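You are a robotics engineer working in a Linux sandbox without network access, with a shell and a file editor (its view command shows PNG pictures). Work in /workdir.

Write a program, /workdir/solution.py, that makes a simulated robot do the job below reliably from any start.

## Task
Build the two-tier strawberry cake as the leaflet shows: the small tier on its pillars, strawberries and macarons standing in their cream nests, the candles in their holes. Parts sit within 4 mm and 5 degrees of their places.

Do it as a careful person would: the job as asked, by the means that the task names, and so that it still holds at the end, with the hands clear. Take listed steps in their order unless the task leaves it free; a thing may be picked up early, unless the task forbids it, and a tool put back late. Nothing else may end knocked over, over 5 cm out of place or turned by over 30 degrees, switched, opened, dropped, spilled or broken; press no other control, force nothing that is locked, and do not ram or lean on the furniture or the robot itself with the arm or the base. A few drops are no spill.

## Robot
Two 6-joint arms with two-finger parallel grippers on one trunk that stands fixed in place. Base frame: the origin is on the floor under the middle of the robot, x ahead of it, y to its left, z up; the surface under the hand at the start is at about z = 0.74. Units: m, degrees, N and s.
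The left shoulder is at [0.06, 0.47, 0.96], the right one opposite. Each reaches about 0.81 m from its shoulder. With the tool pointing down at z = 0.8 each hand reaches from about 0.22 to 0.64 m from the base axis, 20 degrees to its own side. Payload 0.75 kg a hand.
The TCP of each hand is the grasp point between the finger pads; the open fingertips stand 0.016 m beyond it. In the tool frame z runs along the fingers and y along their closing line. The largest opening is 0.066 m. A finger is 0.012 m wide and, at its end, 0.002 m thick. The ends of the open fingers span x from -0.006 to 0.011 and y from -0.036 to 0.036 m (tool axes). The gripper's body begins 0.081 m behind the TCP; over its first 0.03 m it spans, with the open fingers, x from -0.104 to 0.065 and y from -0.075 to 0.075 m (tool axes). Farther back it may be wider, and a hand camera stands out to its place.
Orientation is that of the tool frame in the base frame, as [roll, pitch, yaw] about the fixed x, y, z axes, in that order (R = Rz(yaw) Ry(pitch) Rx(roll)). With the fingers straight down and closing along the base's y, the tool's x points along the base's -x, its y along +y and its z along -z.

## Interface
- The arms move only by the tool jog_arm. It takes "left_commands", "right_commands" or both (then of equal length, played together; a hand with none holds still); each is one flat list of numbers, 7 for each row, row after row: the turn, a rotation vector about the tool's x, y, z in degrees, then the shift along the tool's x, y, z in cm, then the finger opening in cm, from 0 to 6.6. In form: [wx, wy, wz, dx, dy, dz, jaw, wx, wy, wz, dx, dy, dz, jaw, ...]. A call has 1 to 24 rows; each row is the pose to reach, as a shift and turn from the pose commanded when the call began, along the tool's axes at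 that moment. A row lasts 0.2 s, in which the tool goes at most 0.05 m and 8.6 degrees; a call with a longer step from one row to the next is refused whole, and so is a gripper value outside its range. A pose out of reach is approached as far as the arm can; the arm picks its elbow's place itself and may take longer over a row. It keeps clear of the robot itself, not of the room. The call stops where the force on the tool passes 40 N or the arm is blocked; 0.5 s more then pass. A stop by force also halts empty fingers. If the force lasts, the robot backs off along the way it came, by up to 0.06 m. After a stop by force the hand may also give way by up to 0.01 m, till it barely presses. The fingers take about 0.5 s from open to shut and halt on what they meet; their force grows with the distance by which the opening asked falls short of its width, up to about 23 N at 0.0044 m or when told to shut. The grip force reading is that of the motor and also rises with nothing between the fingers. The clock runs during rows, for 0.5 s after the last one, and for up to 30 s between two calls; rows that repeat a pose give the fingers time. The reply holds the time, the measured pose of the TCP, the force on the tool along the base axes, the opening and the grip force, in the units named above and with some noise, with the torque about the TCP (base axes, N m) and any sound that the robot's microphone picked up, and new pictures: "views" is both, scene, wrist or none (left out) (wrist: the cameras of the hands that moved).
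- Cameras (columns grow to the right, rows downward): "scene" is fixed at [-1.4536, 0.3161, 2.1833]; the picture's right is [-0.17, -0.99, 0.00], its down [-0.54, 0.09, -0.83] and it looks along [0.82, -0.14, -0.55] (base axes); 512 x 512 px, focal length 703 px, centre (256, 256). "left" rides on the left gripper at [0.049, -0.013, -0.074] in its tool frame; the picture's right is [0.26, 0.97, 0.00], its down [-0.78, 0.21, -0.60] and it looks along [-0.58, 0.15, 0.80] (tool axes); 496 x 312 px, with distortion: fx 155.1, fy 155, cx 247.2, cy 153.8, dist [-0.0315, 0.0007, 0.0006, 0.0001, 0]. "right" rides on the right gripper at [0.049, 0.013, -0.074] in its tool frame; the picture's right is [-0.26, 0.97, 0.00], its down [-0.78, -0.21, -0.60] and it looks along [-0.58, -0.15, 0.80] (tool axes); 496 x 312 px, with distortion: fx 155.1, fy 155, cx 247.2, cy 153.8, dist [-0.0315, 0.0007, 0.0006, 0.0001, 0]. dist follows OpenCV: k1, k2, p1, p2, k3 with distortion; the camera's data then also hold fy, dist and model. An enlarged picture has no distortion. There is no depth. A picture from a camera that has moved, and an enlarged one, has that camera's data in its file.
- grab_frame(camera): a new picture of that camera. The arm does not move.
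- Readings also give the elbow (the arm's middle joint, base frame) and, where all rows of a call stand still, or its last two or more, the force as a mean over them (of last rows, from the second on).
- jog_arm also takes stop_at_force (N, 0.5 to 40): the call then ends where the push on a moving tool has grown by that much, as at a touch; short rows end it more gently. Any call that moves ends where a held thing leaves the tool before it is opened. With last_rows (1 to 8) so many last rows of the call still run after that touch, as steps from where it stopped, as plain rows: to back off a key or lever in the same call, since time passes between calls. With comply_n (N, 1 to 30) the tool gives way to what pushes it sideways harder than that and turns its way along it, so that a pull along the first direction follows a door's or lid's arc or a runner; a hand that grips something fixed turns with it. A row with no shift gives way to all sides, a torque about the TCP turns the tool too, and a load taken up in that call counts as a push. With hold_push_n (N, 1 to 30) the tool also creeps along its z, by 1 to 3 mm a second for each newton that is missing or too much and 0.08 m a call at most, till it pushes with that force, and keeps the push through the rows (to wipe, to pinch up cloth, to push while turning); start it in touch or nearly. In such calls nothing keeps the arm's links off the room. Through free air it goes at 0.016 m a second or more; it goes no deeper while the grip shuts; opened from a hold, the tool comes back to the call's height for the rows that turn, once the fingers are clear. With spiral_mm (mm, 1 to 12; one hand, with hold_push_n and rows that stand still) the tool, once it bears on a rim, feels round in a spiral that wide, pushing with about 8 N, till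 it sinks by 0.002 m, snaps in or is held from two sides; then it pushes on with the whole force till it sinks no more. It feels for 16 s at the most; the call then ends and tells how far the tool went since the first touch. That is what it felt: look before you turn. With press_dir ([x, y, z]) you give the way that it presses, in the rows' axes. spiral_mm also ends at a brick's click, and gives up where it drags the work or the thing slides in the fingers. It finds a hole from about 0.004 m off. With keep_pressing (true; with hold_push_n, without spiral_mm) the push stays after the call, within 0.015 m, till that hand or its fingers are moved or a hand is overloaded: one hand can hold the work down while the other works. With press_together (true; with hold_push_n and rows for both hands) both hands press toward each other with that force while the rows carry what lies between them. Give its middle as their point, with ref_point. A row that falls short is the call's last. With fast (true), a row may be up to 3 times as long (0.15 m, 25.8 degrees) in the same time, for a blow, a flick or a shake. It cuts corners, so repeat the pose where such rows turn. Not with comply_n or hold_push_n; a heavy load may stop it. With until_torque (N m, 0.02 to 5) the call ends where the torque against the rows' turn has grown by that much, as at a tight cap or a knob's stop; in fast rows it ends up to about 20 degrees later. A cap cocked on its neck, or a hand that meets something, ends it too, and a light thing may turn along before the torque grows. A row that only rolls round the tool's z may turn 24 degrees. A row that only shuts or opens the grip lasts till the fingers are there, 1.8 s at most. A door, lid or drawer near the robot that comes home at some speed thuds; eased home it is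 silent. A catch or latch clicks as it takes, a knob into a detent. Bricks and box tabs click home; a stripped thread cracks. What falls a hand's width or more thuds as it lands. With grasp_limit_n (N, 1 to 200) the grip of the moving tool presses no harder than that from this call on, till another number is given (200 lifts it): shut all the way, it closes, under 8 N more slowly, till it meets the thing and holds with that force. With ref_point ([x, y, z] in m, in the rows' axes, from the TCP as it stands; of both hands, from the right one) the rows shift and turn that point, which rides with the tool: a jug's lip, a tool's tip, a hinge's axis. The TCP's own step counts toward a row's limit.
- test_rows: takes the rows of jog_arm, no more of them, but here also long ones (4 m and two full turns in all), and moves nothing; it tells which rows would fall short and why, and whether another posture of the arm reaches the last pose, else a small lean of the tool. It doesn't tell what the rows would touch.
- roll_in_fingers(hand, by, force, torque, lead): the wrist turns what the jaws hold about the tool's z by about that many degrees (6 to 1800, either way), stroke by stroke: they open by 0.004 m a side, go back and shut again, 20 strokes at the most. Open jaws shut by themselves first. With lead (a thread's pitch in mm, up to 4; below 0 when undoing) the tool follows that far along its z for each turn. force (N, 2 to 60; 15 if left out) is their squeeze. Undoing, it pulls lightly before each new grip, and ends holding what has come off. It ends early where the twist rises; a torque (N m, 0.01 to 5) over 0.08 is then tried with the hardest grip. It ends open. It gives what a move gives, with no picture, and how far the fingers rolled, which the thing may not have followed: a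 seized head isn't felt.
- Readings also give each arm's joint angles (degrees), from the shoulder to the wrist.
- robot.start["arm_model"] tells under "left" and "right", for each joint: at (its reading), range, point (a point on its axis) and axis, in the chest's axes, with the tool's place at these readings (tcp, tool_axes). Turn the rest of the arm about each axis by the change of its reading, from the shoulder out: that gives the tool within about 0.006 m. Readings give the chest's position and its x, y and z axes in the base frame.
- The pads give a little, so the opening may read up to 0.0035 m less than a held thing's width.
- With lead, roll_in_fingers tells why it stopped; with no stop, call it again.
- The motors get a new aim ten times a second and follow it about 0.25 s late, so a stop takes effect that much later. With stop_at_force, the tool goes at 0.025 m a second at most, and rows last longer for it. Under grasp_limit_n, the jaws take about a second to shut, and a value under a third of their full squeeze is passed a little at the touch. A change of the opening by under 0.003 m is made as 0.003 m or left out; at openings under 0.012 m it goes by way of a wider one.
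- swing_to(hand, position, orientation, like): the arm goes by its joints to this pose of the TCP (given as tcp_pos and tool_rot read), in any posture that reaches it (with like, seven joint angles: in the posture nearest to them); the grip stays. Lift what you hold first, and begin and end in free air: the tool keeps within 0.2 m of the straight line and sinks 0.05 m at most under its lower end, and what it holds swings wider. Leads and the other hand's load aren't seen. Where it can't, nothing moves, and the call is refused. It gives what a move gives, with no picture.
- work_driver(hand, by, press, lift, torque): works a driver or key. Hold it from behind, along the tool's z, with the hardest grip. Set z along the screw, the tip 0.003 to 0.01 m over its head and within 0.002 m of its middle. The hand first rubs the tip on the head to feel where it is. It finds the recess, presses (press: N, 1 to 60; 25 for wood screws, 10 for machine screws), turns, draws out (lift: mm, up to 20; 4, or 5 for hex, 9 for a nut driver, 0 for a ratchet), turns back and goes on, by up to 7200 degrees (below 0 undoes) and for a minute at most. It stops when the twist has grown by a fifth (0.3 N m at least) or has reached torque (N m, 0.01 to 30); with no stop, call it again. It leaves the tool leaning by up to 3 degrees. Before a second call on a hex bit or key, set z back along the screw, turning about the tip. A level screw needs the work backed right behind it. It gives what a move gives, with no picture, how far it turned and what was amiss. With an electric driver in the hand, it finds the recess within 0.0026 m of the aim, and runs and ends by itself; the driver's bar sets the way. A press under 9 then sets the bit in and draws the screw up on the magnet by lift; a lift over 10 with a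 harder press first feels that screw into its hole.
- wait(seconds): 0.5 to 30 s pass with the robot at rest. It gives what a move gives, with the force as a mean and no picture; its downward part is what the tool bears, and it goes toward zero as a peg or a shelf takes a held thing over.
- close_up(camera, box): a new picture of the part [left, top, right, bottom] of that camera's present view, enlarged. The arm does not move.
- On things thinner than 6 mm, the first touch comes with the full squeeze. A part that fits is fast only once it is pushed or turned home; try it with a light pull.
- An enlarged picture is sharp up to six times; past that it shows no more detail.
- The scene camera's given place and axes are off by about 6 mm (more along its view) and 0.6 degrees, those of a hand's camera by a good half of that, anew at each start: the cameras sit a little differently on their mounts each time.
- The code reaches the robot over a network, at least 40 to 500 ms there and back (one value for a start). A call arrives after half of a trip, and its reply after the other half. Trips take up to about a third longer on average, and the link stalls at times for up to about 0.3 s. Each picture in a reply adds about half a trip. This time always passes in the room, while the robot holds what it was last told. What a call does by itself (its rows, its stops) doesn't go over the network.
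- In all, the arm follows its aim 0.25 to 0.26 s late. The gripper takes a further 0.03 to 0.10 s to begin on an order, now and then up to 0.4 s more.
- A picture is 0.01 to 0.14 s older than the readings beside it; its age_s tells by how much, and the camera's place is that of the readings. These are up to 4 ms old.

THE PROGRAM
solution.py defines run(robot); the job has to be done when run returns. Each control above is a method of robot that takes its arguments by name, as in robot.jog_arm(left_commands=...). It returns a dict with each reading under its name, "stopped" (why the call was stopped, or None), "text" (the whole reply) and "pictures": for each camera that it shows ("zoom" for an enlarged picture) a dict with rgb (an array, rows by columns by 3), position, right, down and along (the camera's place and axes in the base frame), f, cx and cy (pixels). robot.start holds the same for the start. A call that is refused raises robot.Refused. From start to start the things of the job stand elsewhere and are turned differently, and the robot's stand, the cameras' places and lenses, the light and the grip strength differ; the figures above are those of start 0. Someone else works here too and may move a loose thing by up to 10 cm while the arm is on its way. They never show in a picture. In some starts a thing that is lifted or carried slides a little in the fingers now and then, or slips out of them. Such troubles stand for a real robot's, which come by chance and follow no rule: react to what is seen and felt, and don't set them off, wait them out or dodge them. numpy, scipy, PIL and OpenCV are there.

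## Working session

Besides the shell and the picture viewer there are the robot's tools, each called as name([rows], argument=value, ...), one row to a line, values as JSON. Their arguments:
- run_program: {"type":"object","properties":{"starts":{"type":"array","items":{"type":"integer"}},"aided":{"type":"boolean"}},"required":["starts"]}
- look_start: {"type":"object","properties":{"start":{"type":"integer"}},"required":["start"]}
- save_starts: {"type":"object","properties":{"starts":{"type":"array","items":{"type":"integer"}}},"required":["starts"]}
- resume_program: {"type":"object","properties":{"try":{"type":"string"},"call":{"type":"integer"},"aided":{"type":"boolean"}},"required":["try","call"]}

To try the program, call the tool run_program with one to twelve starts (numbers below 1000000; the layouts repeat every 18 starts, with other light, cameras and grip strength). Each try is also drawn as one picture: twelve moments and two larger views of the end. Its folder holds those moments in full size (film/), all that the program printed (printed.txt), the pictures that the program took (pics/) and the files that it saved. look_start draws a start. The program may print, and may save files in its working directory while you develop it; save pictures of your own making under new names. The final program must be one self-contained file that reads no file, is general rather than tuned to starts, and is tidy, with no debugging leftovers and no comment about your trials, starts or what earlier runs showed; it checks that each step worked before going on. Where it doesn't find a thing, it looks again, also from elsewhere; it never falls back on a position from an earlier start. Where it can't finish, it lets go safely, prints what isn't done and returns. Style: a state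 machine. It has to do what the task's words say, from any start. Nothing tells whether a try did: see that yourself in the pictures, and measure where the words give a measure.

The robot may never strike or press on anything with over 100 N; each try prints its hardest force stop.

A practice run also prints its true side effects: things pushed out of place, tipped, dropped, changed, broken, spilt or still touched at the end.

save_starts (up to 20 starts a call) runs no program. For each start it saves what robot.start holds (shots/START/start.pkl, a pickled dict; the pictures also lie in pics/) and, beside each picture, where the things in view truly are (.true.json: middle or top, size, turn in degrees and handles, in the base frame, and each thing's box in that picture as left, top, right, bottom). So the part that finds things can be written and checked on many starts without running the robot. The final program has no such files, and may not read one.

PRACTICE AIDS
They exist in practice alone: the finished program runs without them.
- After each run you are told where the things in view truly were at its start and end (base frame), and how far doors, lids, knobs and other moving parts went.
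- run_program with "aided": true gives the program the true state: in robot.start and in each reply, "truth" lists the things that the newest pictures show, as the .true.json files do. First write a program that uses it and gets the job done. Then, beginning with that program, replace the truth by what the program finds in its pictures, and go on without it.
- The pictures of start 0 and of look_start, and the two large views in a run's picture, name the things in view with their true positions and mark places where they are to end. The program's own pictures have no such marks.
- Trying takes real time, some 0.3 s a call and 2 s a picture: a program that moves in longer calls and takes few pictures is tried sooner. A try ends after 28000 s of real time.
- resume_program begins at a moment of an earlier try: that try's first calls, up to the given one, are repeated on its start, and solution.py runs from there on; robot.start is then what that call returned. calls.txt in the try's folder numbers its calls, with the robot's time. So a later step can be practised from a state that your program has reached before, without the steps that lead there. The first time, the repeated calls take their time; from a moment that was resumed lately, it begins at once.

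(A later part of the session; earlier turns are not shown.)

```bash
cd /workdir; cat src/30_vision.py src/40_shapes.py
```

```text
# ---------------------------------------------------------------------------
# Pictures, colours, and fitting known shapes to the edges in pictures
# ---------------------------------------------------------------------------

STEP = np.array([1, 2, 3, 3, 2, 0, -2, -3, -3, -2, -1]) / 11     # filters along a line, in half pixels
BESIDE = np.array([1, 0, 1, 0, 1] + [0] * 10)


def ramp(x, low, high):
    return np.clip((x - low) / (high - low), 0, 1)


class Tones:
    """Colours (1 = the white of the cream) and how much they look like each material, from 0 to 1."""

    def __init__(self, rgb):
        total = rgb.sum(-1) + 0.05
        self.red, self.blue = (rgb[..., 0] - rgb[..., 1]) / total, (rgb[..., 2] - rgb[..., 1]) / total
        self.light = total / 3

    def icing(self):
        return ramp(self.red + self.blue, 0, 0.13) * ramp(self.red, 0.32, 0.2) * ramp(self.light, 0.2, 0.4)

    def cream(self):
        return ramp(self.red + self.blue, 0.13, 0) * ramp(self.light, 0.2, 0.4)

    def hole(self):
        return ramp(self.light, 1.1, 0.2)

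    def board(self):
        return ramp(self.red + self.blue, -0.03, -0.25)

    def berry(self):
        green = self.light * (1 - self.red - self.blue)
        return ramp(self.red + self.blue / 2, 0.08, 0.22) * ramp(green, 0.75, 0.45) * ramp(self.light, 0.04, 0.12)

    def macaron(self):
        return ramp(-self.red - self.blue / 3, -0.01, 0.09) * ramp(self.blue, -0.3, -0.22) * ramp(self.light, 0.1, 0.25)

    def white(self):
        return ramp(np.hypot(self.red, self.blue), 0.09, 0.02) * ramp(self.light, 0.3, 0.55)

    def wood(self):
        return (ramp(np.abs(self.red + 0.8 * self.blue), 0.05, 0.02) * ramp(np.abs(self.blue + 0.085), 0.07, 0.045)
                * ramp(self.light, 0.17, 0.27))

    def candle(self):
        return ramp(self.blue - self.red, 0.03, 0.17) * ramp(self.light, 0.3, 0.5)


class View:
    """A picture without distortion, the true pose of its camera, and the part that nothing hides."""

    def __init__(self, picture, arm, opening=None):
        self.arm, self.read_q = arm, arm.read_q
        self.camera = arm.tool @ arm.mount
        self.f, self.centre = picture['f'], np.array([picture['cx'], picture['cy']])
        self.rgb = cv2.GaussianBlur(picture['rgb'].astype(np.float32), (0, 0), 0.7) / arm.white.astype(np.float32)
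        self.clear = np.zeros(self.rgb.shape[:2], np.uint8)
        self.clear[2:-2, 2:-2] = 1
        for finger in finger_points(opening or arm.width):
            self.hide(apply(arm.tool, finger))

    def project(self, points, camera=None):
        """Pixels of points [..., 3], and their depths."""
        camera = self.camera if camera is None else camera
        seen = (points - place_of(camera)) @ camera[:3, :3]
        depth = seen[..., 2]
        return self.centre + self.f * seen[..., :2] / np.maximum(depth, 1e-4)[..., None], depth

    def cover(self, points, margin=2):
        """The pixels that the hull of some points covers."""
        mask = np.zeros_like(self.clear)
        pixels, depth = self.project(points)
        if np.sum(depth > 0.004) > 2:
            hull = cv2.convexHull(np.clip(pixels[depth > 0.004], -2e4, 2e4).astype(np.int32))
            cv2.fillConvexPoly(mask, hull, 1)
            cv2.polylines(mask, [hull], True, 1, int(2 * margin) + 1)
        return mask > 0

    def hide(self, points, margin=1.2 * MM):
        distance = max(np.median(norm(points - place_of(self.camera))), 0.09)
        self.clear = self.clear * ~self.cover(points, 2 + margin * self.f / distance)

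    def sample(self, image, pixels):
        flat = np.clip(np.nan_to_num(pixels.reshape(-1, 2)) - 0.5, -9, 9999).astype(np.float32)
        grid = np.pad(flat, ((0, -len(flat) % 512 + 512), (0, 0))).reshape(-1, 512, 2)
        values = cv2.remap(image, grid, None, cv2.INTER_LINEAR).reshape((-1,) + image.shape[2:])
        return values[:len(flat)].reshape(pixels.shape[:-1] + image.shape[2:])

    def read(self, material, points):
        """How much the points look like a material, and which of them are in plain view."""
        return self.read_image(material(Tones(self.rgb)), points)

    def read_image(self, image, points):
        pixels, depth = self.project(points)
        return self.sample(np.float32(image), pixels), (self.sample(self.clear, pixels) > 0) & (depth > 0.02)

    def shows(self, points):
        return self.read_image(self.clear, points)[1]


def vote(views, material, points, least=2):
    """How much the points look like a material, as a mean over the views that show them."""
    total, count = np.zeros((2,) + points.shape[:-1], np.float32)
    for view in views:
        likeness, shown = view.read(material, points)
        total += likeness * shown
        count += shown
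    return total / np.maximum(count, least)


def edge_equations(view, shape, frame, local, reach, floor):
    """Seek a shape's outline within reach of where its pose, local to a frame, puts it.

    Returns, for each edge found, its offset in mm and how a nudge of the frame changes that offset,
    and the number of outline points in plain view.
    """
    T = frame @ local
    camera = invert(T) @ view.camera
    points, normals, kinds = shape.outline(place_of(camera))
    pixels, depth = view.project(points, camera)
    shown = (depth > 0.02) & (view.sample(view.clear, pixels) > 0) & (apply(T, points)[:, 2] > floor)
    points, normals, kinds, pixels, depth = (a[shown] for a in (points, normals, kinds, pixels, depth))
    if len(points) < 6:
        return np.zeros(0), np.zeros((0, 6)), len(points)
    slant = (normals @ camera[:3, :3])[:, :2]
    gain = view.f * MM / depth / norm(slant)                    # pixels for a mm along the normal
    span = int(np.clip(reach * np.median(gain), 2, 70))
    steps = np.arange(-span - 3, span + 3.01, 0.5)
    line = pixels[:, None] + steps[:, None] * unit(slant)[:, None]
    colours = view.sample(view.rgb, line)
    profile = np.choose(kinds[:, None], [material(Tones(colours)) for material in shape.materials])
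    if shape.shaded:
        inside, outside = (ndimage.correlate1d(profile, side / 3) for side in (BESIDE, BESIDE[::-1]))
        drop = norm(ndimage.correlate1d(colours, STEP, axis=1)) / (colours.mean(-1) + 0.35)
        strength = np.sqrt(np.minimum(drop, 0.6)) * (0.15 + inside) * (1.15 - 0.85 * outside) * (drop > 0.07) / 1.1
    else:
        strength = drop = ndimage.correlate1d(profile, STEP)
    strength = strength * (drop == ndimage.maximum_filter1d(drop, 3)) * (np.abs(steps) <= span)
    strength *= ndimage.minimum_filter1d(view.sample(view.clear, line), 7)
    peaks = strength * (1 - 0.4 * np.abs(steps) / span)
    best = np.clip(np.argmax(peaks, 1), 1, len(steps) - 2)
    before, peak, after = (drop[np.arange(len(best)), best + k] for k in (-1, 0, 1))
    found = strength[np.arange(len(best)), best] > (0.1 if shape.shaded else 0.2)
    offsets = (steps[best] + 0.25 * (before - after) / np.minimum(before - 2 * peak + after, -1e-6)) / gain
    points, normals = apply(local, points), normals @ local[:3, :3].T
    slopes = np.hstack([normals, np.cross(points, normals) / MM * np.pi / 180])
    return offsets[found], slopes[found], len(points)


class Fit:
    """The pose of a shape that best explains the edges in some views.

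    freedom: how far (mm, degrees) the pose may be from the guess, along and about the axes of a frame;
    if none is given, they are the base's axes, drawn through the shape's middle.
    Each view may be off by a little by itself (slop), and may show the shape a little too thick or too thin.
    """

    def __init__(self, shape, guess, views, freedom, reach=5.0, floor=0.0, slop=(0.6, 0.2), frame=None):
        frame = shift(apply(guess, [shape.middle])[0]) if frame is None else frame
        local = invert(frame) @ guess
        grains = [norm(place_of(view.camera) - place_of(frame)) / view.f / MM for view in views]   # mm a pixel
        stiffness = np.concatenate([freedom] + [[*np.repeat(slop, 3), 0.12 + 0.2 * grain] for grain in grains]) ** -2.0
        x = np.zeros(len(stiffness))
        own = x[6:].reshape(-1, 7)
        self.shown, self.matched = np.zeros((2, len(views)))
        for reach in np.geomspace(reach, min(reach, 0.9), 6):
            edges = [edge_equations(view, shape, frame @ nudge(off[:6]), local, reach, floor)
                     for view, off in zip(views, own)]
            step = np.zeros(len(x))
            for _ in range(4):
                H, g = np.diag(stiffness), -stiffness * x
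                for k, (offsets, slopes, self.shown[k]) in enumerate(edges):
                    J = np.zeros((len(slopes), len(x)))
                    J[:, :6] = J[:, 7 * k + 6:7 * k + 12] = slopes
                    J[:, 7 * k + 12] = 1
                    left, noise = offsets - own[k, 6] - J @ step, 0.12 + 0.3 * grains[k]
                    weights = min(1, 30 / max(len(left), 1)) / (noise ** 2 * (1 + (left / (noise + reach / 5)) ** 2))
                    H, g = H + J.T * weights @ J, g + J.T * weights @ (offsets - own[k, 6])
                    self.matched[k] = np.sum(np.abs(left) < 2.5 * noise)
                step = np.linalg.solve(H, g)
            x += step
            frame = frame @ nudge(step[:6])
        self.pose, self.moved = frame @ local, norm(x[:3]) * MM
        self.covariance = np.linalg.inv(H)[:6, :6]
        self.support = self.matched.sum() / max(self.shown.sum(), 10)
# ---------------------------------------------------------------------------
# The shapes of the hand and of the cake's parts (written in mm)
# ---------------------------------------------------------------------------

TABLE = 0.74
CAKE_HEIGHT, CAKE_RADIUS, BOARD_RADIUS = 0.076, 0.1089, 0.13
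NEST_HEIGHT, BOARD_HEIGHT = 0.007, 0.008
HOLES = turn(2, 45 + 90 * np.arange(4)) @ shift(0.04293 * X)
ROUND_NESTS = turn(2, 45 + 90 * np.arange(4)) @ shift(0.085 * X)
SQUARE_NESTS = turn(2, 90 * np.arange(4)) @ shift(0.088 * X)
CANDLE_HOLES = turn(2, 90 + 72 * np.arange(5)) @ shift(0.042 * X)
FINGER = np.array([  # z, x from, x to, y from, y to (from the gripping face)
    [16, -1, 9, 0, 2], [-2, -8, 12, 0, 10], [-20, -15, 16, 3, 18.5], [-35, -22, 23, 3, 23], [-50, -30, 30, 3, 23],
    [-72, -22, 22, 0, 23]]) * MM


def finger_points(opening, count=23):
    """Points along the four long edges of each finger, in the tool frame."""
    z = np.linspace(FINGER[-1, 0], FINGER[0, 0], count)
    x0, x1, y0, y1 = (np.interp(z, FINGER[::-1, 0], FINGER[::-1, k]) for k in range(1, 5))
    edges = np.vstack([np.stack([x, y + opening / 2, z], 1) for x in (x0, x1) for y in (y0, y1)])
    return edges, edges * [1, -1, 1]


def tube_outline(centres, tangents, radius, eye):
    normals = unit(np.cross(tangents, centres - eye))
    return np.vstack([centres + radius * normals, centres - radius * normals]), np.vstack([normals, -normals])


def rim_outline(centre, radius, count, eye, far_side=False):
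    outward = circle(count, 3)
    points = centre + radius * outward
    normals = unit(np.cross(np.cross(Z, outward), points - eye))
    normals *= np.sign(np.sum(normals * outward, 1))[:, None]
    keep = (np.sum((eye - points) * outward, 1) < -0.005) | (not far_side)
    return points[keep], normals[keep]


def round_nest_outline(centre, eye):
    return tube_outline(centre + 3.5 * MM * Z + 17.96 * MM * circle(24), np.cross(Z, circle(24)), 3.33 * MM, eye)


def join_outlines(*groups):
    pieces = [(*piece, np.full(len(piece[0]), kind)) for kind, group in enumerate(groups) for piece in group]
    return [np.concatenate(column) for column in zip(*pieces)]


class Solid:
    """A body turned about z, made of convex pieces. Each is a list of (radius, z) from its foot up."""
    cell, border = 0.5 * MM, 0.04
    shaded = False          # its colour fades toward its outline, so any sharp change of colour counts as an edge

    def __init__(self, *pieces, materials=()):
        self.pieces, self.materials = [np.array(piece) * MM for piece in pieces], materials
        profile = np.vstack(self.pieces)
        self.radius, self.foot, self.top = profile[:, 0].max(), profile[:, 1].min(), profile[:, 1].max()
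        self.middle = (self.foot + self.top) / 2 * Z
        self.size = np.hypot(self.radius, (self.top - self.foot) / 2)
        self.corner = np.array([0, self.foot - self.border])
        r, z = np.meshgrid(np.arange(0, self.radius + self.border, self.cell),
                           np.arange(self.corner[1], self.top + self.border, self.cell), indexing='ij')
        inside = r <= self.radius_at(z)
        self.field = (ndimage.distance_transform_edt(~inside) - ndimage.distance_transform_edt(inside)) * self.cell
        self.rings = [np.vstack([r * circle(48) + z * Z for r, z in piece]) for piece in self.pieces]
        levels = np.linspace(self.foot, self.top, int((self.top - self.foot) / 0.007) + 2)
        self.skin = np.vstack([self.radius_at(z) * circle(8) + z * Z for z in levels])

    def radius_at(self, z):
        return np.max([np.interp(z, piece[:, 1], piece[:, 0], -1, -1) for piece in self.pieces], 0)

    def distance(self, points):
        cells = (np.stack([norm(points[..., :2]), points[..., 2]], -1) - self.corner) / self.cell
        near = np.clip(np.round(cells), 0, np.array(self.field.shape) - 1).astype(int)
        return self.field[near[..., 0], near[..., 1]] + np.maximum(norm(cells - near) - 1, 0) * self.cell

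    def outline(self, eye):
        """Points of the silhouette, the normals of the planes that touch it there, and their materials."""
        gaze = frame_along(self.middle - eye)[:3, :3]
        hulls = []
        for rings in self.rings[:len(self.materials)]:
            seen = (rings - eye) @ gaze
            corners = rings[cv2.convexHull(np.float32(seen[:, :2] / seen[:, 2:]), returnPoints=False)[:, 0]]
            corners = np.vstack([corners, corners[0]])
            hulls.append((corners, unit(np.cross(corners[1:] - eye, corners[:-1] - eye))))
        groups = []
        for corners, normals in hulls:
            along = np.append(0, np.cumsum(norm(np.diff(unit(corners - eye), axis=0)))) * norm(self.middle - eye)
            index = np.interp(np.arange(0, along[-1], 1.5 * MM), along, np.arange(len(corners)))
            first = index.astype(int)
            points = corners[first] + (index - first)[:, None] * (corners[first + 1] - corners[first])
            free = np.all([((points - eye) @ sides.T).max(1) > -0.05 * MM for _, sides in hulls], 0)
            groups.append([(points[free], normals[first][free])])
        return join_outlines(*groups)


class Block:
    def __init__(self, low, high):
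        self.middle, self.half = np.add(low, high) / 2 * MM, np.subtract(high, low) / 2 * MM
        self.size = norm(self.half)
        self.skin = self.middle + self.half * np.stack(combinations(*[(-1, 1)] * 3), 1)

    def distance(self, points):
        beyond = np.abs(points - self.middle) - self.half
        return norm(np.maximum(beyond, 0)) + np.minimum(beyond.max(-1), 0)

    def spheres(self, radius):
        """Centres and radii of spheres that stand in for the block."""
        spans = np.maximum(self.half - 0.85 * radius * MM, 0)
        lines = [np.linspace(-span, span, int(np.ceil(2 * span / (1.3 * radius * MM))) + 1) for span in spans]
        return np.column_stack([self.middle + np.stack(combinations(*lines), 1), np.full(np.prod(
            [len(line) for line in lines]), radius * MM)])


class LargeTier(Solid):
    """Its origin is the middle of its top; x points at a square nest."""
    name = 'large tier'

    def __init__(self):
        super().__init__([(130, -76), (130, -66)], [(117, -66), (117, -56)], [(110, -56), (110, 0)],
                         [(106, 0), (106, 7)], materials=(Tones.cream, Tones.hole, Tones.icing))

    def outline(self, eye):
        cream = [round_nest_outline(centre, eye) for centre in place_of(ROUND_NESTS)]
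        spread = np.linspace(-0.65, 0.65, 6)[:, None]
        for nest in SQUARE_NESTS:
            for out, along in ((13.27 * X, 15.06 * Y), (15.06 * Y, 13.27 * X)):
                for sign in (1, -1):
                    centres = apply(nest, (sign * out + spread * along + 3.5 * Z) * MM)
                    cream.append(tube_outline(centres, nest[:3, :3] @ along, 3.2 * MM, eye))
        holes = [rim_outline(centre - 1.3 * MM * Z, 7.31 * MM, 24, eye) for centre in place_of(HOLES)]
        return join_outlines(cream, holes, [rim_outline(-0.5 * MM * Z, CAKE_RADIUS, 120, eye, far_side=True)])


class SmallTier(Solid):
    """Its origin is the middle of its top; x points at a handle and y at a candle's hole."""
    name = 'small tier'
    handles = [Block((78.5, -14, -51), (84, 14, -24)), Block((-84, -14, -51), (-78.5, 14, -24)),
               Block((-84, -14, -51), (84, 14, -48))]

    def __init__(self):
        super().__init__([(54.5, -42), (54.5, 0)], [(67, -51), (67, -48)], [(61, -48), (61, -42)], [(55, -61), (55, -51)],
                         [(21.5, 0), (21.5, 7)], materials=(Tones.icing, Tones.cream, Tones.hole))
        self.size = 0.09
        self.skin = np.vstack([self.skin] + [handle.skin for handle in self.handles])

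    def distance(self, points):
        return np.min([super().distance(points)] + [handle.distance(points) for handle in self.handles], 0)

    def outline(self, eye):
        holes = [rim_outline(centre - 1.6 * MM * Z, 3.0 * MM, 12, eye) for centre in place_of(CANDLE_HOLES)]
        return join_outlines([rim_outline(-0.5 * MM * Z, 54 * MM, 70, eye, far_side=True)],
                             [round_nest_outline(np.zeros(3), eye)], holes)


class Part(Solid):
    """A small part. At the start it may stand in a rack: home is then its origin's height and its axis' tilt."""
    shaded = True

    def __init__(self, name, pieces, materials, count, home, rack=None, flips=False):
        super().__init__(*pieces, materials=materials)
        self.name, self.count, self.home, self.tilt = name, count, TABLE + home[0] * MM, home[1]
        self.flips = flips                      # it is the same either way up
        self.rack = rack and Solid([(rack[0], 0), (rack[0], rack[1])])


LARGE_TIER, SMALL_TIER = LargeTier(), SmallTier()
STRAWBERRY = Part('strawberry', [[(12.2, 1), (14.6, 5), (15.7, 9), (16, 13), (15.3, 17), (14, 21), (12.3, 25), (10.2, 29),
                                  (7.5, 33), (5, 36), (1.8, 38.3)], [(11, 0), (11, 1)]], [Tones.berry], 5, home=(0, 0))
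PILLAR = Part('pillar', [[(7, 0), (7, 104)]], [Tones.white], 4, home=(6, 0), rack=(36, 24), flips=True)
MACARON = Part('macaron', [[(3, -10), (10, -9.5), (16, -8.2), (17.7, -6), (18, -4.4), (18, 4.4), (17.7, 6), (16, 8.2),
                            (10, 9.5), (3, 10)]], [Tones.macaron], 4, home=(24, 90), rack=(38, 12), flips=True)
CANDLE = Part('candle', [[(3.8, 9), (3.8, 58), (1, 63)], [(7, 0), (7, 9)], [(2.5, -16), (2.5, 0)]],
              [Tones.candle, Tones.white], 5, home=(24, 0), rack=(32, 24))
ROBOT_BODY = [Block((-400, -620, 0), (175, 620, 835)), Block((-100, 380, 800), (170, 560, 1020)),
              Block((-100, -560, 800), (170, -380, 1020))]
HAND = np.vstack([Block((-25, -75, -97), (25, 75, -72)).spheres(15), Block((25, -22, -105), (65, 22, -72)).spheres(16),
                  Block((-108, -25, -135), (20, 25, -95)).spheres(24), Block((-28, -28, -225), (28, 28, -130)).spheres(34)])


def finger_spheres():
    rows = []
    for z in np.array([15, 12, 9, 5, 0, -6, -13, -21, -30, -41, -53, -64]) * MM:
        x0, x1, y0, y1 = (np.interp(z, FINGER[::-1, 0], FINGER[::-1, k]) for k in range(1, 5))
        radius = (y1 - y0) / 2
        rows += [(x, side * (y0 + radius), z, radius) for x in np.linspace(x0 + radius, x1 - radius, 3) for side in (1, -1)]
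    return np.array(rows)


FINGERS = finger_spheres()
```

```bash
cd /workdir; cat src/50_calibration.py src/55_world.py
```

```text
# ---------------------------------------------------------------------------
# Calibration: the large tier is the target that both hands' cameras measure
# ---------------------------------------------------------------------------

def cake_template(yaw, scale, cell):
    half = int(0.13 / cell)
    template = np.zeros((2 * half + 1,) * 2, np.float32)
    corners = np.array([[1, 1, 0], [1, -1, 0], [-1, -1, 0], [-1, 1, 0]]) * [0.0133, 0.0151, 0]

    def cells(frame, points):
        return np.round((apply(turn(2, yaw) @ frame, points)[..., :2] * scale / cell + half) * 16).astype(np.int32)

    cv2.fillPoly(template, [cells(np.eye(4), 0.116 * circle(60))], -1, shift=4)
    cv2.fillPoly(template, [cells(np.eye(4), 0.107 * circle(60))], 1, shift=4)
    cv2.polylines(template, [*cells(ROUND_NESTS, 0.018 * circle(24)), *cells(SQUARE_NESTS, corners)], True, -2, 3,
                  shift=4)
    return template / np.float32(scale ** 2)


def spot_cake(view, near, span, yaws):
    """A rough pose of the large tier from one view, even by an arm that isn't calibrated yet."""
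    cell, level = 0.002, TABLE + CAKE_HEIGHT
    line = np.arange(-span - 0.13, span + 0.13, cell)
    x, y = np.meshgrid(near[0] + line, near[1] + line)
    pink, shown = view.read(Tones.icing, np.stack([x, y, 0 * x + level], -1))
    pink, best = np.float32((pink - 0.5) * shown), (-np.inf,)
    for yaw, scale in zip(*combinations(yaws, (0.92, 1, 1.08))):
        template = cake_template(yaw, scale, cell)
        _, score, _, corner = cv2.minMaxLoc(cv2.matchTemplate(pink, template, cv2.TM_CCORR))
        best = max(best, (score, yaw, scale, *line[np.add(corner, len(template) // 2)]))
    _, yaw, scale, dx, dy = best
    eye = place_of(view.camera)
    return shift(eye + (np.array([near[0] + dx, near[1] + dy, level]) - eye) / scale) @ turn(2, yaw)


def fit_cake(view, guess):
    fit = Fit(LARGE_TIER, guess, [view], freedom=(10, 10, 10, 5, 5, 5), reach=7, slop=(0.15, 0.05), frame=guess)
    return fit if fit.support > 0.45 and fit.matched.sum() > 80 else None


def balance_white(view, cake):
    """Make the cream look white to this camera."""
    rings = apply(cake @ ROUND_NESTS, 0.018 * circle(24) + 5 * MM * Z).reshape(-1, 3)
    pixels, _ = view.project(rings)
    colours = view.sample(view.rgb, pixels)[view.sample(view.clear, pixels) > 0]
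    if len(colours) > 20:
        view.arm.white = view.arm.white * np.median(colours, 0)


class Calibration:
    """Finds the offsets of the joints, the cameras' true mounts and the pose of the large tier."""

    def __init__(self, arms):
        self.arms, self.sightings = arms, []

    def add(self, view, fit):
        spread = fit.covariance + np.diag([0.4, 0.4, 0.4, 0.15, 0.15, 0.15]) ** 2
        self.sightings.append((view.arm, view.read_q, invert(view.camera) @ fit.pose,
                               np.linalg.inv(np.linalg.cholesky(spread))))

    def solve(self, cake):
        """Returns the cake's pose and each sighting's misfit in standard deviations."""
        owner, read_q, seen, whiten = (np.array(column) for column in zip(*self.sightings))
        expected = np.concatenate([[1.2, 0.3, 0.3, 3, 3, 3, 4, 4, 4, 0.4, 0.4, 0.4]] * 2 + [[200, 200, 1, 20]])

        def cake_at(x):
            return shift([*(place_of(cake)[:2] + x[24:26] * MM), TABLE + CAKE_HEIGHT + x[26] * MM]) @ turn(
                2, heading(cake[:3, 0]) + x[27])

        def misfits(x):
            cameras = np.zeros_like(seen)
            for arm, own in zip(self.arms, x[:24].reshape(2, 12)):
                cameras[owner == arm] = (arm.forward(read_q[owner == arm] + own[:6])
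                                         @ shift(own[6:9] * MM) @ arm.stated_mount @ nudge([0, 0, 0, *own[9:]]))
            return (whiten @ as_nudge(invert(cameras @ seen) @ cake_at(x))[..., None])[..., 0]

        x = np.zeros(28)
        for scale in (30, 5, 2):
            x = least_squares(lambda x: np.concatenate([misfits(x).ravel(), x / expected]), x, loss='cauchy',
                              f_scale=scale, x_scale=np.minimum(expected, 3), max_nfev=25).x
        for arm, own in zip(self.arms, x[:24].reshape(2, 12)):
            arm.offsets = own[:6]
            arm.mount = shift(own[6:9] * MM) @ arm.stated_mount @ nudge([0, 0, 0, *own[9:]])
        return cake_at(x), norm(misfits(x)) / np.sqrt(6)


def find_cake(world, arm):
    """Look from high up, at one stretch of the table after another, till the large tier shows."""
    for x, y in ((0.48, 0), (0.55, 0.1), (0.4, -0.1), (0.6, -0.15), (0.4, 0.25), (0.48, 0)):
        target = np.array([x, y, TABLE + CAKE_HEIGHT])
        world.post(arm, target, (0.3, 0.36), lambda q, side: norm(q - PARK) / 300 - side[:, 2])
        view = arm.look_at(target, 0.22)
        brightest = view.rgb.min(-1) > np.percentile(view.rgb.min(-1), 99)
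        arm.white = arm.white * np.median(view.rgb[brightest], 0)
        guess = spot_cake(arm.look_at(target, 0.22), target, 0.2, np.arange(-45, 45, 5))
        view = arm.look_at(place_of(guess), 0.13)
        fit = fit_cake(view, spot_cake(view, place_of(guess), 0.03, np.arange(-45, 45, 4)))
        if fit:
            balance_white(view, fit.pose)
            return fit.pose
    raise Trouble('the large tier is nowhere to be seen')


def calibrate(world, count=10):
    """Each camera measures the large tier from postures as unlike each other as can be. Returns its pose."""
    calibration = Calibration(world.arms)
    for arm in world.arms:
        world.travel(world.other(arm), PARK)
        cake, visited, seen = find_cake(world, arm), [], 0

        def likeness(q, side):
            gaps = [norm((q - old) * [1, 1.5, 1.5, 1, 1.3, 0.7]) for old in visited or [q + 1]]
            return 3 * np.maximum(np.abs(q[:, [3, 5]]) - [70, 100], 0).sum(1) - np.min(gaps, 0) + 0.2 * norm(q - arm.q)

        while seen < count:
            if len(visited) > 2 * count:
                raise Trouble(f'the {arm.name} camera could not be calibrated')
            world.post(arm, place_of(cake), (0.19, 0.33), likeness, lowest=42)
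            visited.append(arm.q)
            view = arm.look_at(place_of(cake), 0.125)
            fit = fit_cake(view, spot_cake(view, place_of(cake), 0.06, heading(cake[:3, 0]) + np.arange(-8, 9, 4)))
            if fit:
                calibration.add(view, fit)
                seen += 1
                if seen in (4, count):
                    cake, misfits = calibration.solve(cake)
    return cake, misfits
# ---------------------------------------------------------------------------
# What is known of the table, and how to move and look without touching it
# ---------------------------------------------------------------------------

GRID_CELL = 0.01
GRID = np.stack(np.meshgrid(np.arange(0.1, 0.95, GRID_CELL), np.arange(-0.75, 0.755, GRID_CELL),
                            TABLE + np.arange(0, 0.3, GRID_CELL), indexing='ij'), -1)
TALLEST = 0.16          # space that has not been seen counts as filled to this height
FAR = 0.05              # greater clearances are all alike


class Thing:
    def __init__(self, shape, pose, at_home=False):
        self.shape, self.pose, self.at_home = shape, pose, at_home
        self.seat = None
        self.measured = at_home                 # its pose is sure enough to plan a grip

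    @property
    def middle(self):
        return apply(self.pose, [self.shape.middle])[0]

    def distance(self, points):
        return self.shape.distance((points - place_of(self.pose)) @ self.pose[:3, :3])


def body_spheres(arm, q, opening=None):
    """Spheres [..., n, 4] that fill the forearm, the hand and what it holds; with an opening, the empty hand."""
    frames, own = arm.links(q), np.vstack([FINGERS, HAND])
    if opening is None:
        opening = max(arm.width, arm.jaw) if arm.held else arm.jaw
        if arm.held:
            skin = apply(arm.grip, arm.held.shape.skin)
            own = np.vstack([own, np.column_stack([skin, np.full(len(skin), MM)])])
    spread = np.outer(np.sign(own[:, 1]) * (np.arange(len(own)) < len(FINGERS)), Y)
    hand = apply(frames[-1], own[:, :3] + np.multiply.outer(opening, spread) / 2)
    centres = np.concatenate([apply(frames[2], np.outer(np.linspace(0, 0.26, 7), Z)), hand], -2)
    radii = np.broadcast_to(np.append(np.full(7, 0.04), own[:, 3]), centres.shape[:-1])
    return np.concatenate([centres, radii[..., None]], -1)


class World:
    def __init__(self, robot):
        self.arms = Arm(robot, 'left'), Arm(robot, 'right')
        self.things = [Thing(block, np.eye(4)) for block in ROBOT_BODY]
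        self.cake = self.small_tier = None
        self.racks, self.boards = [], []
        self.random = np.random.default_rng(0)
        self.set_clutter(GRID[..., 2] < TABLE + TALLEST)

    def other(self, arm):
        return self.arms[arm is self.arms[0]]

    def ground(self, point):
        """The height of the table or of the board under a point."""
        return TABLE + BOARD_HEIGHT * any(board.distance(np.append(point[:2], TABLE + 0.004)) < 0 for board in self.boards)

    def parts(self, shape):
        return [thing for thing in self.things if thing.shape is shape]

    def look(self, arm, target, radius):
        """A picture of a place, with the other hand masked."""
        view, other = arm.look_at(target, radius), self.other(arm)
        body = HAND[:, None, :3] + HAND[:, None, 3:] * np.vstack([np.eye(3), -np.eye(3)])
        for points in (*finger_points(other.width), body.reshape(-1, 3)):
            view.hide(apply(other.tool, points))
        return view

    def masked(self, view, subject, on=None):
        """A copy of a view with the things masked that may hide a subject or be taken for it, but for the tier it is on."""
        view, eye = copy.copy(view), place_of(view.camera)
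        depth = norm(subject.middle - eye) + (0 if isinstance(subject.shape, Part) else subject.shape.radius)
        for thing in self.things:
            movable = isinstance(thing.shape, Part) or thing is self.small_tier
            hides = norm(thing.middle - eye) < depth or thing.shape is subject.shape
            if movable and hides and thing is not subject and thing is not on:
                view.hide(apply(thing.pose, thing.shape.skin))
        return view

    def set_clutter(self, filled):
        self.clutter = (ndimage.distance_transform_edt(~filled) - ndimage.distance_transform_edt(filled)) * GRID_CELL

    def clutter_clearance(self, spheres):
        cells = np.moveaxis(spheres[..., :3] - GRID[0, 0, 0], -1, 0) / GRID_CELL
        return (ndimage.map_coordinates(self.clutter, cells, order=1, mode='nearest') - spheres[..., 3]).min(-1)

    def clearance(self, spheres, ignore=()):
        """From the table and the known things."""
        points, radii = spheres[..., :3], spheres[..., 3]
        gaps = np.minimum(points[..., 2] - TABLE - radii, FAR)
        for thing in self.things:
            if thing not in ignore and not any(arm.held is thing for arm in self.arms):
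                near = norm(points - thing.middle) - radii < thing.shape.size + FAR
                gaps[near] = np.minimum(gaps[near], thing.distance(points[near]) - radii[near])
        return gaps.min(-1)

    def room(self, arm, q, opening=None):
        """An arm's clearances [4, ...]: from known things, clutter, the other arm, and what may have been moved."""
        spheres, other = body_spheres(arm, q, opening), self.other(arm)
        return np.array([self.clearance(spheres), self.clutter_clearance(spheres),
                         spheres_apart(spheres, body_spheres(other, other.q)) - 0.03,
                         (spheres[..., 2] - spheres[..., 3]).min(-1) - TABLE - 0.045])

    def apart(self, arm, q, postures):
        """Which of an arm's postures q leave room for the other arm in all of its postures."""
        spheres = body_spheres(self.other(arm), np.array(postures)).reshape(-1, 4)
        return spheres_apart(body_spheres(arm, q), spheres) > 0.055

    def make_way(self, arm, postures):
        other = self.other(arm)
        if not self.apart(other, other.q, postures):
            self.travel(other, PARK)

    def travel(self, arm, goal, jaw=None):
        """Go to joint angles through free air. The fingers close before they set out, and open once they are there."""
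        arm.jaw = min(arm.jaw, jaw or OPEN)
        if not arm.aim_known:
            arm.renew_aim()
        if np.abs(goal - arm.q).max() > 1.5:
            for q in self.route(arm, arm.q, goal)[1:]:
                arm.swing(q)
        if jaw and abs(jaw - arm.width) > 0.003:
            arm.set_jaw(jaw)

    def route(self, arm, start, goal):
        """Straight in joint space, or by way of higher postures where something is in between."""
        def raised(q, by):
            return np.clip(q + by * np.array([0, -1, 0.3, 0, 0.7, 0]), JOINT_LOW + 3, JOINT_HIGH - 3)

        routes = [[start, goal]]
        for by in (10, 22, 40):
            routes += [[start, raised((start + goal) / 2, by), goal], [start, raised(start, by), raised(goal, by), goal]]
        routes += [[start, raised(start, 25), PARK, raised(goal, 25), goal], [start, PARK, goal]]
        routes += [[start, raised((start + goal) / 2 + self.random.normal(0, 25, 6), 20), goal] for _ in range(20)]
        ends = self.room(arm, np.array([start, goal]))
        best = (-np.inf, None)
        for route in routes:
            way = np.vstack([np.linspace(a, b, int(np.abs(b - a).max() / 2.5) + 3) for a, b in zip(route, route[1:])])
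            run = np.append(0, np.cumsum(norm(np.diff(place_of(arm.forward(way)), axis=0))))
            wanted = np.minimum(np.minimum(ends[:, :1] + 0.15 * run, ends[:, 1:] + 0.15 * (run[-1] - run)), 0.028)
            room = self.room(arm, way)
            touches = np.any(room[:2].min(1) < np.minimum(ends[:2].min(1) - 0.002, 0.008))
            spare = ((room - wanted).min(1) * [1, 1, 1, 0.4]).min() - touches
            best = max(best, (spare, route), key=lambda option: option[0])
            if spare > -0.003:
                break
        if best[0] < -0.02:
            raise Trouble(f'no free way for the {arm.name} arm')
        return best[1]

    def post(self, arm, points, distances, cost, lowest=20, ignore=(), allowed=None):
        """Take the camera to where it sees some points past its open fingers, at the least cost(q, direction)."""
        def spread(low, high):
            return self.random.uniform(low, high, 9000)

        points = np.atleast_2d(points)
        target = points.mean(0)
        towards = turn(2, spread(0, 360)) @ turn(1, np.degrees(np.arccos(spread(np.sin(np.radians(lowest)), 1))))
        cameras = (shift(target) @ towards @ shift(np.outer(spread(*distances), Z)) @ turn(0, 180)
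                   @ turn(2, spread(0, 360)) @ turn(1, spread(-28, 28)) @ turn(0, -spread(17, 31)))
        q = arm.solve(cameras @ invert(arm.mount))
        window = View({'rgb': np.zeros((300, 450, 3)), 'f': 150, 'cx': 225, 'cy': 150}, arm, OPEN)
        in_view = window.shows(apply(window.camera @ invert(cameras), points)).all(1)
        q, eyes = (a[arm.within_limits(q, slack=-4) & in_view] for a in (q, place_of(cameras)))
        order = np.argsort(cost(q, unit(eyes - target)))
        for batch in np.array_split(order, len(order) // 40 + 1):
            rays = unit(eyes[batch, None] - points)[:, :, None] * np.linspace(0.02, 0.15, 14)[:, None]
            sight = (points[:, None] + rays).reshape(len(batch), -1, 3)
            good = ((self.room(arm, q[batch], OPEN).min(0) > 0.02)
                    & (self.clearance(np.pad(sight, ((0, 0), (0, 0), (0, 1))), ignore) > 0.004))
            if allowed:
                good &= allowed(q[batch], sight)
            if good.any():
                return self.travel(arm, q[batch[np.argmax(good)]], OPEN)
        raise Trouble(f'the {arm.name} camera has no place to look from')


def spheres_apart(these, those):
    these, those = these[..., these.reshape(-1, *these.shape[-2:])[0, :, 3] > 0.009, :], those[those[:, 3] > 0.009]
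    return (norm(these[..., None, :3] - those[:, :3]) - these[..., None, 3] - those[:, 3]).min((-1, -2))
```

```bash
cd /workdir; cat src/60_search.py src/65_looking.py src/70_planning.py
```

```text
# ---------------------------------------------------------------------------
# Finding things in pictures
# ---------------------------------------------------------------------------

def lattice(low, high, cell):
    return np.stack(np.meshgrid(*[np.arange(a, b + cell / 2, cell) for a, b in zip(low, high)], indexing='ij'), -1)


def directions(spacing):
    """Unit vectors all around, about that many degrees apart."""
    tilts = np.linspace(0, 180, int(180 / spacing) + 1)
    return np.vstack([np.sin(tilt) * circle(int(np.sin(tilt) * 360 / spacing) + 1) + np.cos(tilt) * Z
                      for tilt in np.radians(tilts)])


def likely_poses(shape, views, low, high, axes, cell):
    """Poses in a box, best first, at which the shape is filled with its colour and the space around it is not."""
    points = lattice(low - shape.size / 2 * np.array([1, 1, 0]), high + shape.size / 2, cell).astype(np.float32)
    colour = vote(views, shape.materials[0], points)
    radius, z = shape.pieces[0].T
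    centre = (z[0] + z[-1]) / 2 * Z
    rings = [(np.interp(level, z, radius), level * Z - centre) for level in np.linspace(z[0], z[-1], 9)[1:-1]]
    core = np.vstack([max(r - 0.003, 0.001) * circle(4, 40 * k) + at for k, (r, at) in enumerate(rings)])
    halo = np.vstack([(r + 0.009) * circle(4, 40 * k) + at for k, (r, at) in enumerate(rings)])
    promise = colour - 0.5 * ndimage.uniform_filter(colour, int((4 * radius.max() + 0.02) / cell))
    promise *= np.all((points >= low) & (points <= high), -1)
    seeds = np.argsort(-promise, axis=None)[:min(np.sum(promise > 0.25), 4000)]
    seeds = np.column_stack(np.unravel_index(seeds, promise.shape))
    frames = frame_along(axes)

    def mean_colour(offsets):
        cells = np.clip(seeds[:, None] + np.round(offsets / cell).astype(int), 0, np.array(colour.shape) - 1)
        return colour[cells[..., 0], cells[..., 1], cells[..., 2]].mean(1)

    scores = np.array([mean_colour(apply(T, core)) - 0.6 * mean_colour(apply(T, halo)) for T in frames])
    order = np.argsort(-scores.max(0))[:np.sum(scores.max(0) > 0.2)]
    return shift(points[tuple(seeds[order].T)]) @ frames[scores.argmax(0)[order]] @ shift(-centre)


def best_views(views, shape, T, count=6):
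    shown = [view for view in views if view.shows(apply(T, shape.skin)).mean() > 0.5]
    return sorted(shown, key=lambda view: norm(place_of(view.camera) - place_of(T)) / view.f)[:count]


def fit_at_home(shape, guess, views, reach=6.0):
    """Fit a part that stands as parts do at the start: in its rack, or upright on the table or the board."""
    return Fit(shape, guess, views, (5, 5, 0.7, 1, 1, 10), reach, floor=TABLE + (shape.rack.top if shape.rack else 0))


def fit_anyhow(world, shape, guess, views):
    """The part near a guess and how well it fits: at home if that explains the pictures about as well."""
    views, middle = best_views(views, shape, guess), apply(guess, [shape.middle])[0]
    core = np.mean(shape.pieces[0][[0, -1], 1]) * Z
    turns = turn(0, [0] if shape.flips else [0, 180])
    if shape is STRAWBERRY:
        turns = invert(pose(guess[:3, :3])) @ turn(2, np.arange(0, 360, 60)) @ turn(1, 100)
    fits = [Fit(shape, start, views, (6, 6, 6, 25, 25, 25), reach=6) for start in guess @ shift(core) @ turns @ shift(-core)]
    loose = max(fits, key=lambda fit: fit.support)
    height = shape.home if shape.rack else world.ground(middle)
    home = fit_at_home(shape, shift([*middle[:2], height]) @ turn(2, heading(axis_of(loose.pose))) @ turn(1, shape.tilt), views)
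    if home.support + 0.06 > loose.support:
        return Thing(shape, home.pose, at_home=True), home.support + 0.06
    return Thing(shape, loose.pose), loose.support


def find_parts(world, shape, views, low, high, count):
    """Up to count parts in a box that aren't known yet, the surest first."""
    def is_new(poses):
        points = apply(poses, [shape.middle])
        spheres = np.pad(points, ((0, 0), (0, 0), (0, 1)))
        return ((world.clearance(spheres, ignore=world.racks) > 0.4 * min(shape.pieces[0][:, 0].max(), 0.01))
                & (world.clutter_clearance(spheres) > -0.012))

    axes = np.vstack([Z, directions(14 if shape.size > 0.03 else 40)])
    poses = likely_poses(shape, views, low, high, axes, 0.005 if norm(high - low) > 0.5 else 0.004)
    poses, found = poses[is_new(poses)], []
    while len(poses) and len(found) < 2 * count + 2:
        thing, support = fit_anyhow(world, shape, poses[0], views)
        found.append((support * is_new(thing.pose[None])[0], thing))
        middles = apply(poses, [shape.middle])[:, 0]
        poses = poses[(Thing(shape, poses[0]).distance(middles) > 0.012) & (thing.distance(middles) > 0.012)]
    parts = []
    for support, thing in sorted(found, key=lambda entry: -entry[0]):
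        if support > 0.55 and all(other.distance(thing.middle) > 0.004 for other in parts):
            parts.append(thing)
    return parts[:count]


def find_small_tier(world, views):
    poses = likely_poses(SMALL_TIER, views, np.array([0.2, -0.56, 0.775]), np.array([0.8, 0.56, 0.785]), Z[None], 0.008)
    poses = poses[world.cake.distance(place_of(poses)) > 0.05]
    if len(poses):
        fit = fit_small_tier(shift([*place_of(poses[0])[:2], TABLE - SMALL_TIER.foot]), views)
        if fit.support > 0.5:
            return Thing(SMALL_TIER, fit.pose)


def fit_small_tier(guess, views):
    """The dark holes and the pale handles tell how it is turned; then its edges are fitted."""
    views = best_views(views, SMALL_TIER, guess)
    guess = Fit(SMALL_TIER, guess, views, (8, 8, 1, 0.01, 0.01, 0.01), reach=8).pose
    poses = guess @ turn(2, np.arange(0, 360, 3))
    handles = np.array([[x, y, z] for x, z in ((81, -25), (-81, -25), (73, -48), (-73, -48)) for y in (-9, 0, 9)]) * MM
    score = (vote(views, Tones.hole, apply(poses, place_of(CANDLE_HOLES) - MM * Z)).mean(1)
             + vote(views, Tones.white, apply(poses, handles)).mean(1))
    return Fit(SMALL_TIER, poses[np.argmax(score)], views, (4, 4, 1, 0.3, 0.3, 5), reach=3)


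def find_boards(views, cake):
    """The white board that the strawberries came on: the largest white patch that wood surrounds."""
    cell = 0.005
    points = lattice((0.2, -0.6, TABLE + BOARD_HEIGHT), (0.8, 0.6, TABLE + BOARD_HEIGHT), cell)[:, :, 0]
    white = (vote(views, Tones.white, points) + vote(views, Tones.berry, points) > 0.6) & (cake.distance(points) > 0.015)
    labels, count = ndimage.label(ndimage.binary_opening(white, np.ones((7, 7))))
    boards = []
    for patch in (labels == k + 1 for k in range(count)):
        border = ndimage.binary_dilation(patch, iterations=4) & ~ndimage.binary_dilation(patch, iterations=2)
        if patch.sum() * cell ** 2 > 0.012 and np.mean(vote(views, Tones.wood, points[border]) > 0.4) > 0.65:
            centre, size, yaw = cv2.minAreaRect(np.float32(points[patch][:, :2]))
            half = np.array(size) / 2 / MM + 4
            boards.append(Thing(Block((*-half, 0), (*half, BOARD_HEIGHT / MM)), shift([*centre, TABLE]) @ turn(2, yaw)))
    return boards


def carve_clutter(views, things):
    """Space is free where a camera saw the table or a known thing through it. The rest is jars and the like."""
    free = GRID[..., 2] > TABLE + TALLEST
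    for view in views:
        tones = Tones(view.rgb)
        known = np.any([view.cover(apply(thing.pose, thing.shape.skin)) for thing in things], 0)
        ours = np.max([tones.white(), tones.icing(), tones.berry(), tones.macaron(), tones.candle()], 0)
        explained = ndimage.uniform_filter(np.float32(tones.wood() + known * ours > 0.5), 5)
        seen_through, shown = view.read_image(explained, GRID)
        free |= shown & (seen_through > 0.8)
    standing = ~free & (np.cumsum(~free, 2) > 0.6 * np.arange(1, free.shape[2] + 1))
    heights = ndimage.grey_opening((standing * (GRID[..., 2] - TABLE + GRID_CELL / 2)).max(2), 3)
    return GRID[..., 2] - TABLE < np.where(heights > 0.05, ndimage.grey_dilation(heights, 3), -1)[..., None]
# ---------------------------------------------------------------------------
# Looking round the table
# ---------------------------------------------------------------------------

PARTS = STRAWBERRY, MACARON, CANDLE, PILLAR
BENCH = np.array([[0.2, -0.56, 0.745], [0.8, 0.56, 0.81]])
SURVEY = [(0.33, 0.05, 60), (0.62, 0.08, 120), (0.7, 0.25, 170), (0.68, 0.48, 200), (0.45, 0.5, 250), (0.45, 0.28, 0),
          (0.3, 0.35, 300), (0.55, 0.35, 110)]      # x, y and the bearing of the camera, for the left arm


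def nearest_arm(world, point):
    return min(world.arms, key=lambda arm: norm(point - arm.shoulder))


def wide_views(world, arm, target, direction):
    world.travel(world.other(arm), PARK)
    world.post(arm, target, (0.3, 0.38), lambda q, side: norm(side - direction) + norm(q - PARK) / 400, lowest=35,
               ignore=world.things)
    return [arm.look((0, 0, 260, 164)), arm.look((236, 0, 496, 164))]


def survey(world):
    """Pictures of the whole table, and more of the spots that they leave in doubt. Maps what stands in the way."""
    views = []
    for arm in world.arms[::-1]:
        for x, y, bearing in SURVEY:
            mirror = np.array([1, arm.side, 1])
            views += wide_views(world, arm, mirror * [x, y, TABLE], mirror * unit(circle(1, bearing)[0] + 1.5 * Z))
    if world.small_tier is None:
        world.small_tier = find_small_tier(world, views)
        world.things += [world.small_tier] if world.small_tier else []
    if not world.boards:
        world.boards = find_boards(views, world.cake)
        world.things += world.boards
    inner = (np.abs(GRID[:, :, 0, 0] - 0.44) < 0.2) & (np.abs(GRID[:, :, 0, 1]) < 0.43)
    for attempt in range(5):
        filled = carve_clutter(views, world.things[len(ROBOT_BODY):])
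        labels, count = ndimage.label(filled.any(2) & inner)
        if count == 0 or attempt == 4:
            break
        spot = GRID[:, :, 0][labels == 1 + attempt % count].mean(0)
        views += wide_views(world, nearest_arm(world, spot), spot, unit(circle(1, 180 + 100 * attempt)[0] + 2 * Z))
    world.set_clutter(filled)
    return views


def add_part(world, part):
    world.things.append(part)
    if part.at_home and part.shape.rack and all(norm((rack.middle - part.middle)[:2]) > 0.015 for rack in world.racks):
        world.racks.append(Thing(part.shape.rack, shift([*part.middle[:2], TABLE])))
        world.things.append(world.racks[-1])


def close_views(world, target, radius, count=3, ignore=()):
    """Pictures of a place from sides as unlike each other as the nearer arm can manage."""
    arm, views, sides = nearest_arm(world, target), [], [Z]
    world.travel(world.other(arm), PARK)

    def cost(q, side):
        apart = np.minimum(angle_between(side[:, None], np.array(sides)).min(1), 60)
        return norm(q - arm.q) / 400 + np.abs(side[:, 2] - 0.55) / 2 - apart / 40

    for _ in range(count):
        world.post(arm, target, (0.13 + radius, 0.2 + radius), cost, ignore=ignore)
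        views.append(world.look(arm, target, radius))
        sides.append(unit(place_of(views[-1].camera) - target))
    return views


def seek_part(world, shape, near, span):
    """A part that isn't known yet, within span of a point; None if there is none."""
    views = close_views(world, near, span + shape.size, count=3 if span < 0.05 else 4,
                        ignore=world.racks if span < 0.05 else world.things)
    low = np.append(near[:2] - span, max(near[2] - span, TABLE + 0.004))
    return next(iter(find_parts(world, shape, views, low, near + np.minimum(span, [1, 1, 0.05]), 1)), None)
# ---------------------------------------------------------------------------
# Choosing the arm, the grip and the way for a part
# ---------------------------------------------------------------------------

PAD = 0.003 * X         # the middle of the fingers' ends, in the tool frame
SPARE = 0.013           # how much wider than a part the fingers open beside it
STAND_OFF = 0.05
HOVER = 0.014
PILLAR_DEPTH = 0.05
AROUND = turn(2, np.arange(0, 360, 7.5))


class Seat:
    """A place for a part: on a tier, or on the table on the way there. depth: how far the part sinks into it."""

    def __init__(self, shape, tier, local, depth):
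        self.shape, self.tier, self.local, self.depth = shape, tier, local, depth
        self.part = None

    @property
    def pose(self):
        return self.tier.pose @ self.local if self.tier else self.local

    @property
    def entry(self):
        """Where the part's lowest point enters."""
        skin = apply(self.pose, self.shape.skin)
        return np.append(skin.mean(0)[:2], skin[:, 2].min() + self.depth)


class Grips:
    """Ways to hold a part: poses of the tool in the part's frame, with the widths held and what speaks against each."""

    def __init__(self, tool, width, cost):
        self.tool, self.width, self.cost = tool, np.broadcast_to(width, len(tool)), np.broadcast_to(cost, len(tool))

    def __add__(self, other):
        return Grips(*(np.concatenate(pair) for pair in zip(vars(self).values(), vars(other).values())))


def side_grips(shape, heights, tilts, depths, cost=0):
    """The fingers close across the part's axis. The first height and the first depth are the best."""
    height, tilt, roll, depth = combinations(np.array(heights) * MM, tilts, (0, 180), np.array(depths) * MM)
    tool = shift(np.outer(height, Z)) @ turn(1, 180 - tilt) @ turn(2, roll) @ shift(-np.outer(depth, Z) - PAD)
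    cost += np.abs(height / MM - heights[0]) / 15 + np.abs(depth / MM - depths[0]) / 6 + ((tilt - 35) / 50) ** 2
    return Grips(tool, 2 * shape.radius_at(height), cost)


def face_grips(depths):
    side, depth = combinations((90, -90), np.array(depths) * MM)
    return Grips(turn(0, side) @ shift(-np.outer(depth, Z) - PAD), 0.02, np.abs(depth / MM - depths[0]) / 6)


GRIPS = {PILLAR: side_grips(PILLAR, (88, 96), np.arange(15, 125, 7.5), (6,)),
         STRAWBERRY: side_grips(STRAWBERRY, (16, 19), np.arange(0, 125, 7.5), (10, 12)),
         MACARON: face_grips((9, 11, 13)) + side_grips(MACARON, (0,), np.arange(20, 161, 10), (11,), cost=4),
         CANDLE: side_grips(CANDLE, (38, 50), np.arange(15, 125, 7.5), (7,))}


def way_back(tool):
    """The direction in which the open hand comes and goes: between backward and upward, along the fingers' faces."""
    back, across = Z - axis_of(tool), tool[..., :3, 1]
    return unit(back - across * np.sum(back * across, -1, keepdims=True))


def awkwardness(q):
    return (np.maximum(40 - q[..., 2], 0) / 7 + np.maximum(28 - q[..., 4], 0) / 9
            + (q[..., 3] / 100) ** 2 + (q[..., 5] / 160) ** 4)


def stance_costs(world, arm, part, tools, widths, rise, ignore=()):
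    """What speaks against each tool pose at a part: the open hand must come and go, the shut one rise and sink."""
    back = way_back(tools)
    moves = [(0 * back, widths + SPARE), (0.016 * back, widths + SPARE), (0.033 * back, widths + SPARE),
             (STAND_OFF * back, widths + 2 * SPARE), (rise / 2 * Z + 0 * back, widths), (rise * Z + 0 * back, widths)]
    q = np.array([arm.solve(shift(step) @ tools) for step, _ in moves])
    good = np.flatnonzero(np.all(arm.within_limits(q) & (np.abs(q - q[0]).max(-1) < 45), 0))
    gaps, loose_gaps = np.full((2, len(tools)), -1.0)
    gaps[good] = loose_gaps[good] = FAR
    for k, (_, openings) in enumerate(moves):
        spheres = body_spheres(arm, q[k, good], openings[good])
        gaps[good] = np.minimum(gaps[good], world.clearance(spheres, ignore=(part, *ignore)))
        if k < 4:
            gaps[good] = np.minimum(gaps[good], (part.distance(spheres[..., :3]) - spheres[..., 3]).min(-1) + MM)
        loose_gaps[good] = np.minimum(loose_gaps[good], world.clutter_clearance(spheres))
        good = good[(gaps[good] > MM) & (loose_gaps[good] > 0)]
    costs = np.full(len(tools), np.inf)
    costs[good] = (awkwardness(q[:, good]).max(0) + np.maximum(6 - gaps[good] / MM, 0) ** 2 / 4
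                   + np.maximum(2 - loose_gaps[good] / 0.01, 0) ** 2)
    return costs


def best_stances(world, arm, part, rise, ignore=()):
    """For each grip: the least cost around the part's axis, and that tool pose in the part's frame."""
    grips = GRIPS[part.shape]
    local = AROUND[:, None] @ grips.tool
    costs = stance_costs(world, arm, part, (part.pose @ local).reshape(-1, 4, 4), np.tile(grips.width, len(AROUND)),
                         rise, ignore).reshape(len(AROUND), -1)
    return costs.min(0), local[costs.argmin(0), np.arange(len(grips.tool))]


def rise_from(part):
    """How far a part must rise to come free."""
    return HOVER + (part.seat.depth if part.seat else 0.018 if part.at_home and part.shape.rack else 0.007)


class Move:
    """One arm takes a part to a seat."""

    def __init__(self, cost, arm, part, seat, part_pose, pick, place, width):
        self.cost, self.arm, self.part, self.seat = cost, arm, part, seat
        self.part_pose, self.pick, self.place, self.width = part_pose, pick, place, width
        self.goal = None                        # the tool's pose as it lets go


class Planner:
    """Plans moves in the world as it is now."""

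    def __init__(self, world):
        self.world, self.known = world, {}

    def stances(self, arm, part, T, rise):
        key = (arm, T.tobytes())
            self.known[key] = best_stances(self.world, arm, Thing(part.shape, T), rise, ignore=(part,))

    def direct(self, part, seat, source=None):
        """The best move of a part to a seat, from where it is or from another seat; None if there is none."""
        starts, grips, best = [source.pose if source else part.pose], GRIPS[part.shape], None
        if part.shape is PILLAR:
            starts.append(starts[0] @ shift(PILLAR.top * Z) @ turn(0, 180))
        for arm in self.world.arms:
            place_costs, places = self.stances(arm, part, seat.pose, seat.depth + HOVER)
            for start in starts if np.isfinite(place_costs).any() else ():
                pick_costs, picks = self.stances(arm, part, start, source.depth + HOVER if source else rise_from(part))
                costs = grips.cost + pick_costs + place_costs
                k = np.argmin(costs)
                if costs[k] < (best.cost if best else np.inf):
                    best = Move(costs[k], arm, part, seat, start, picks[k], places[k], grips.width[k])
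        return best

    def plan(self, part, seat, stages):
        """The first move of the best way to a seat, which may lead over one of the stages."""
        best = self.direct(part, seat)
        for stage in stages if best is None or best.cost > 9 else ():
            first = self.direct(part, stage)
            second = first and self.direct(part, seat, source=stage)
            if second:
                first.cost += second.cost + 3
                best = first if best is None or first.cost < best.cost else best
        return best
```

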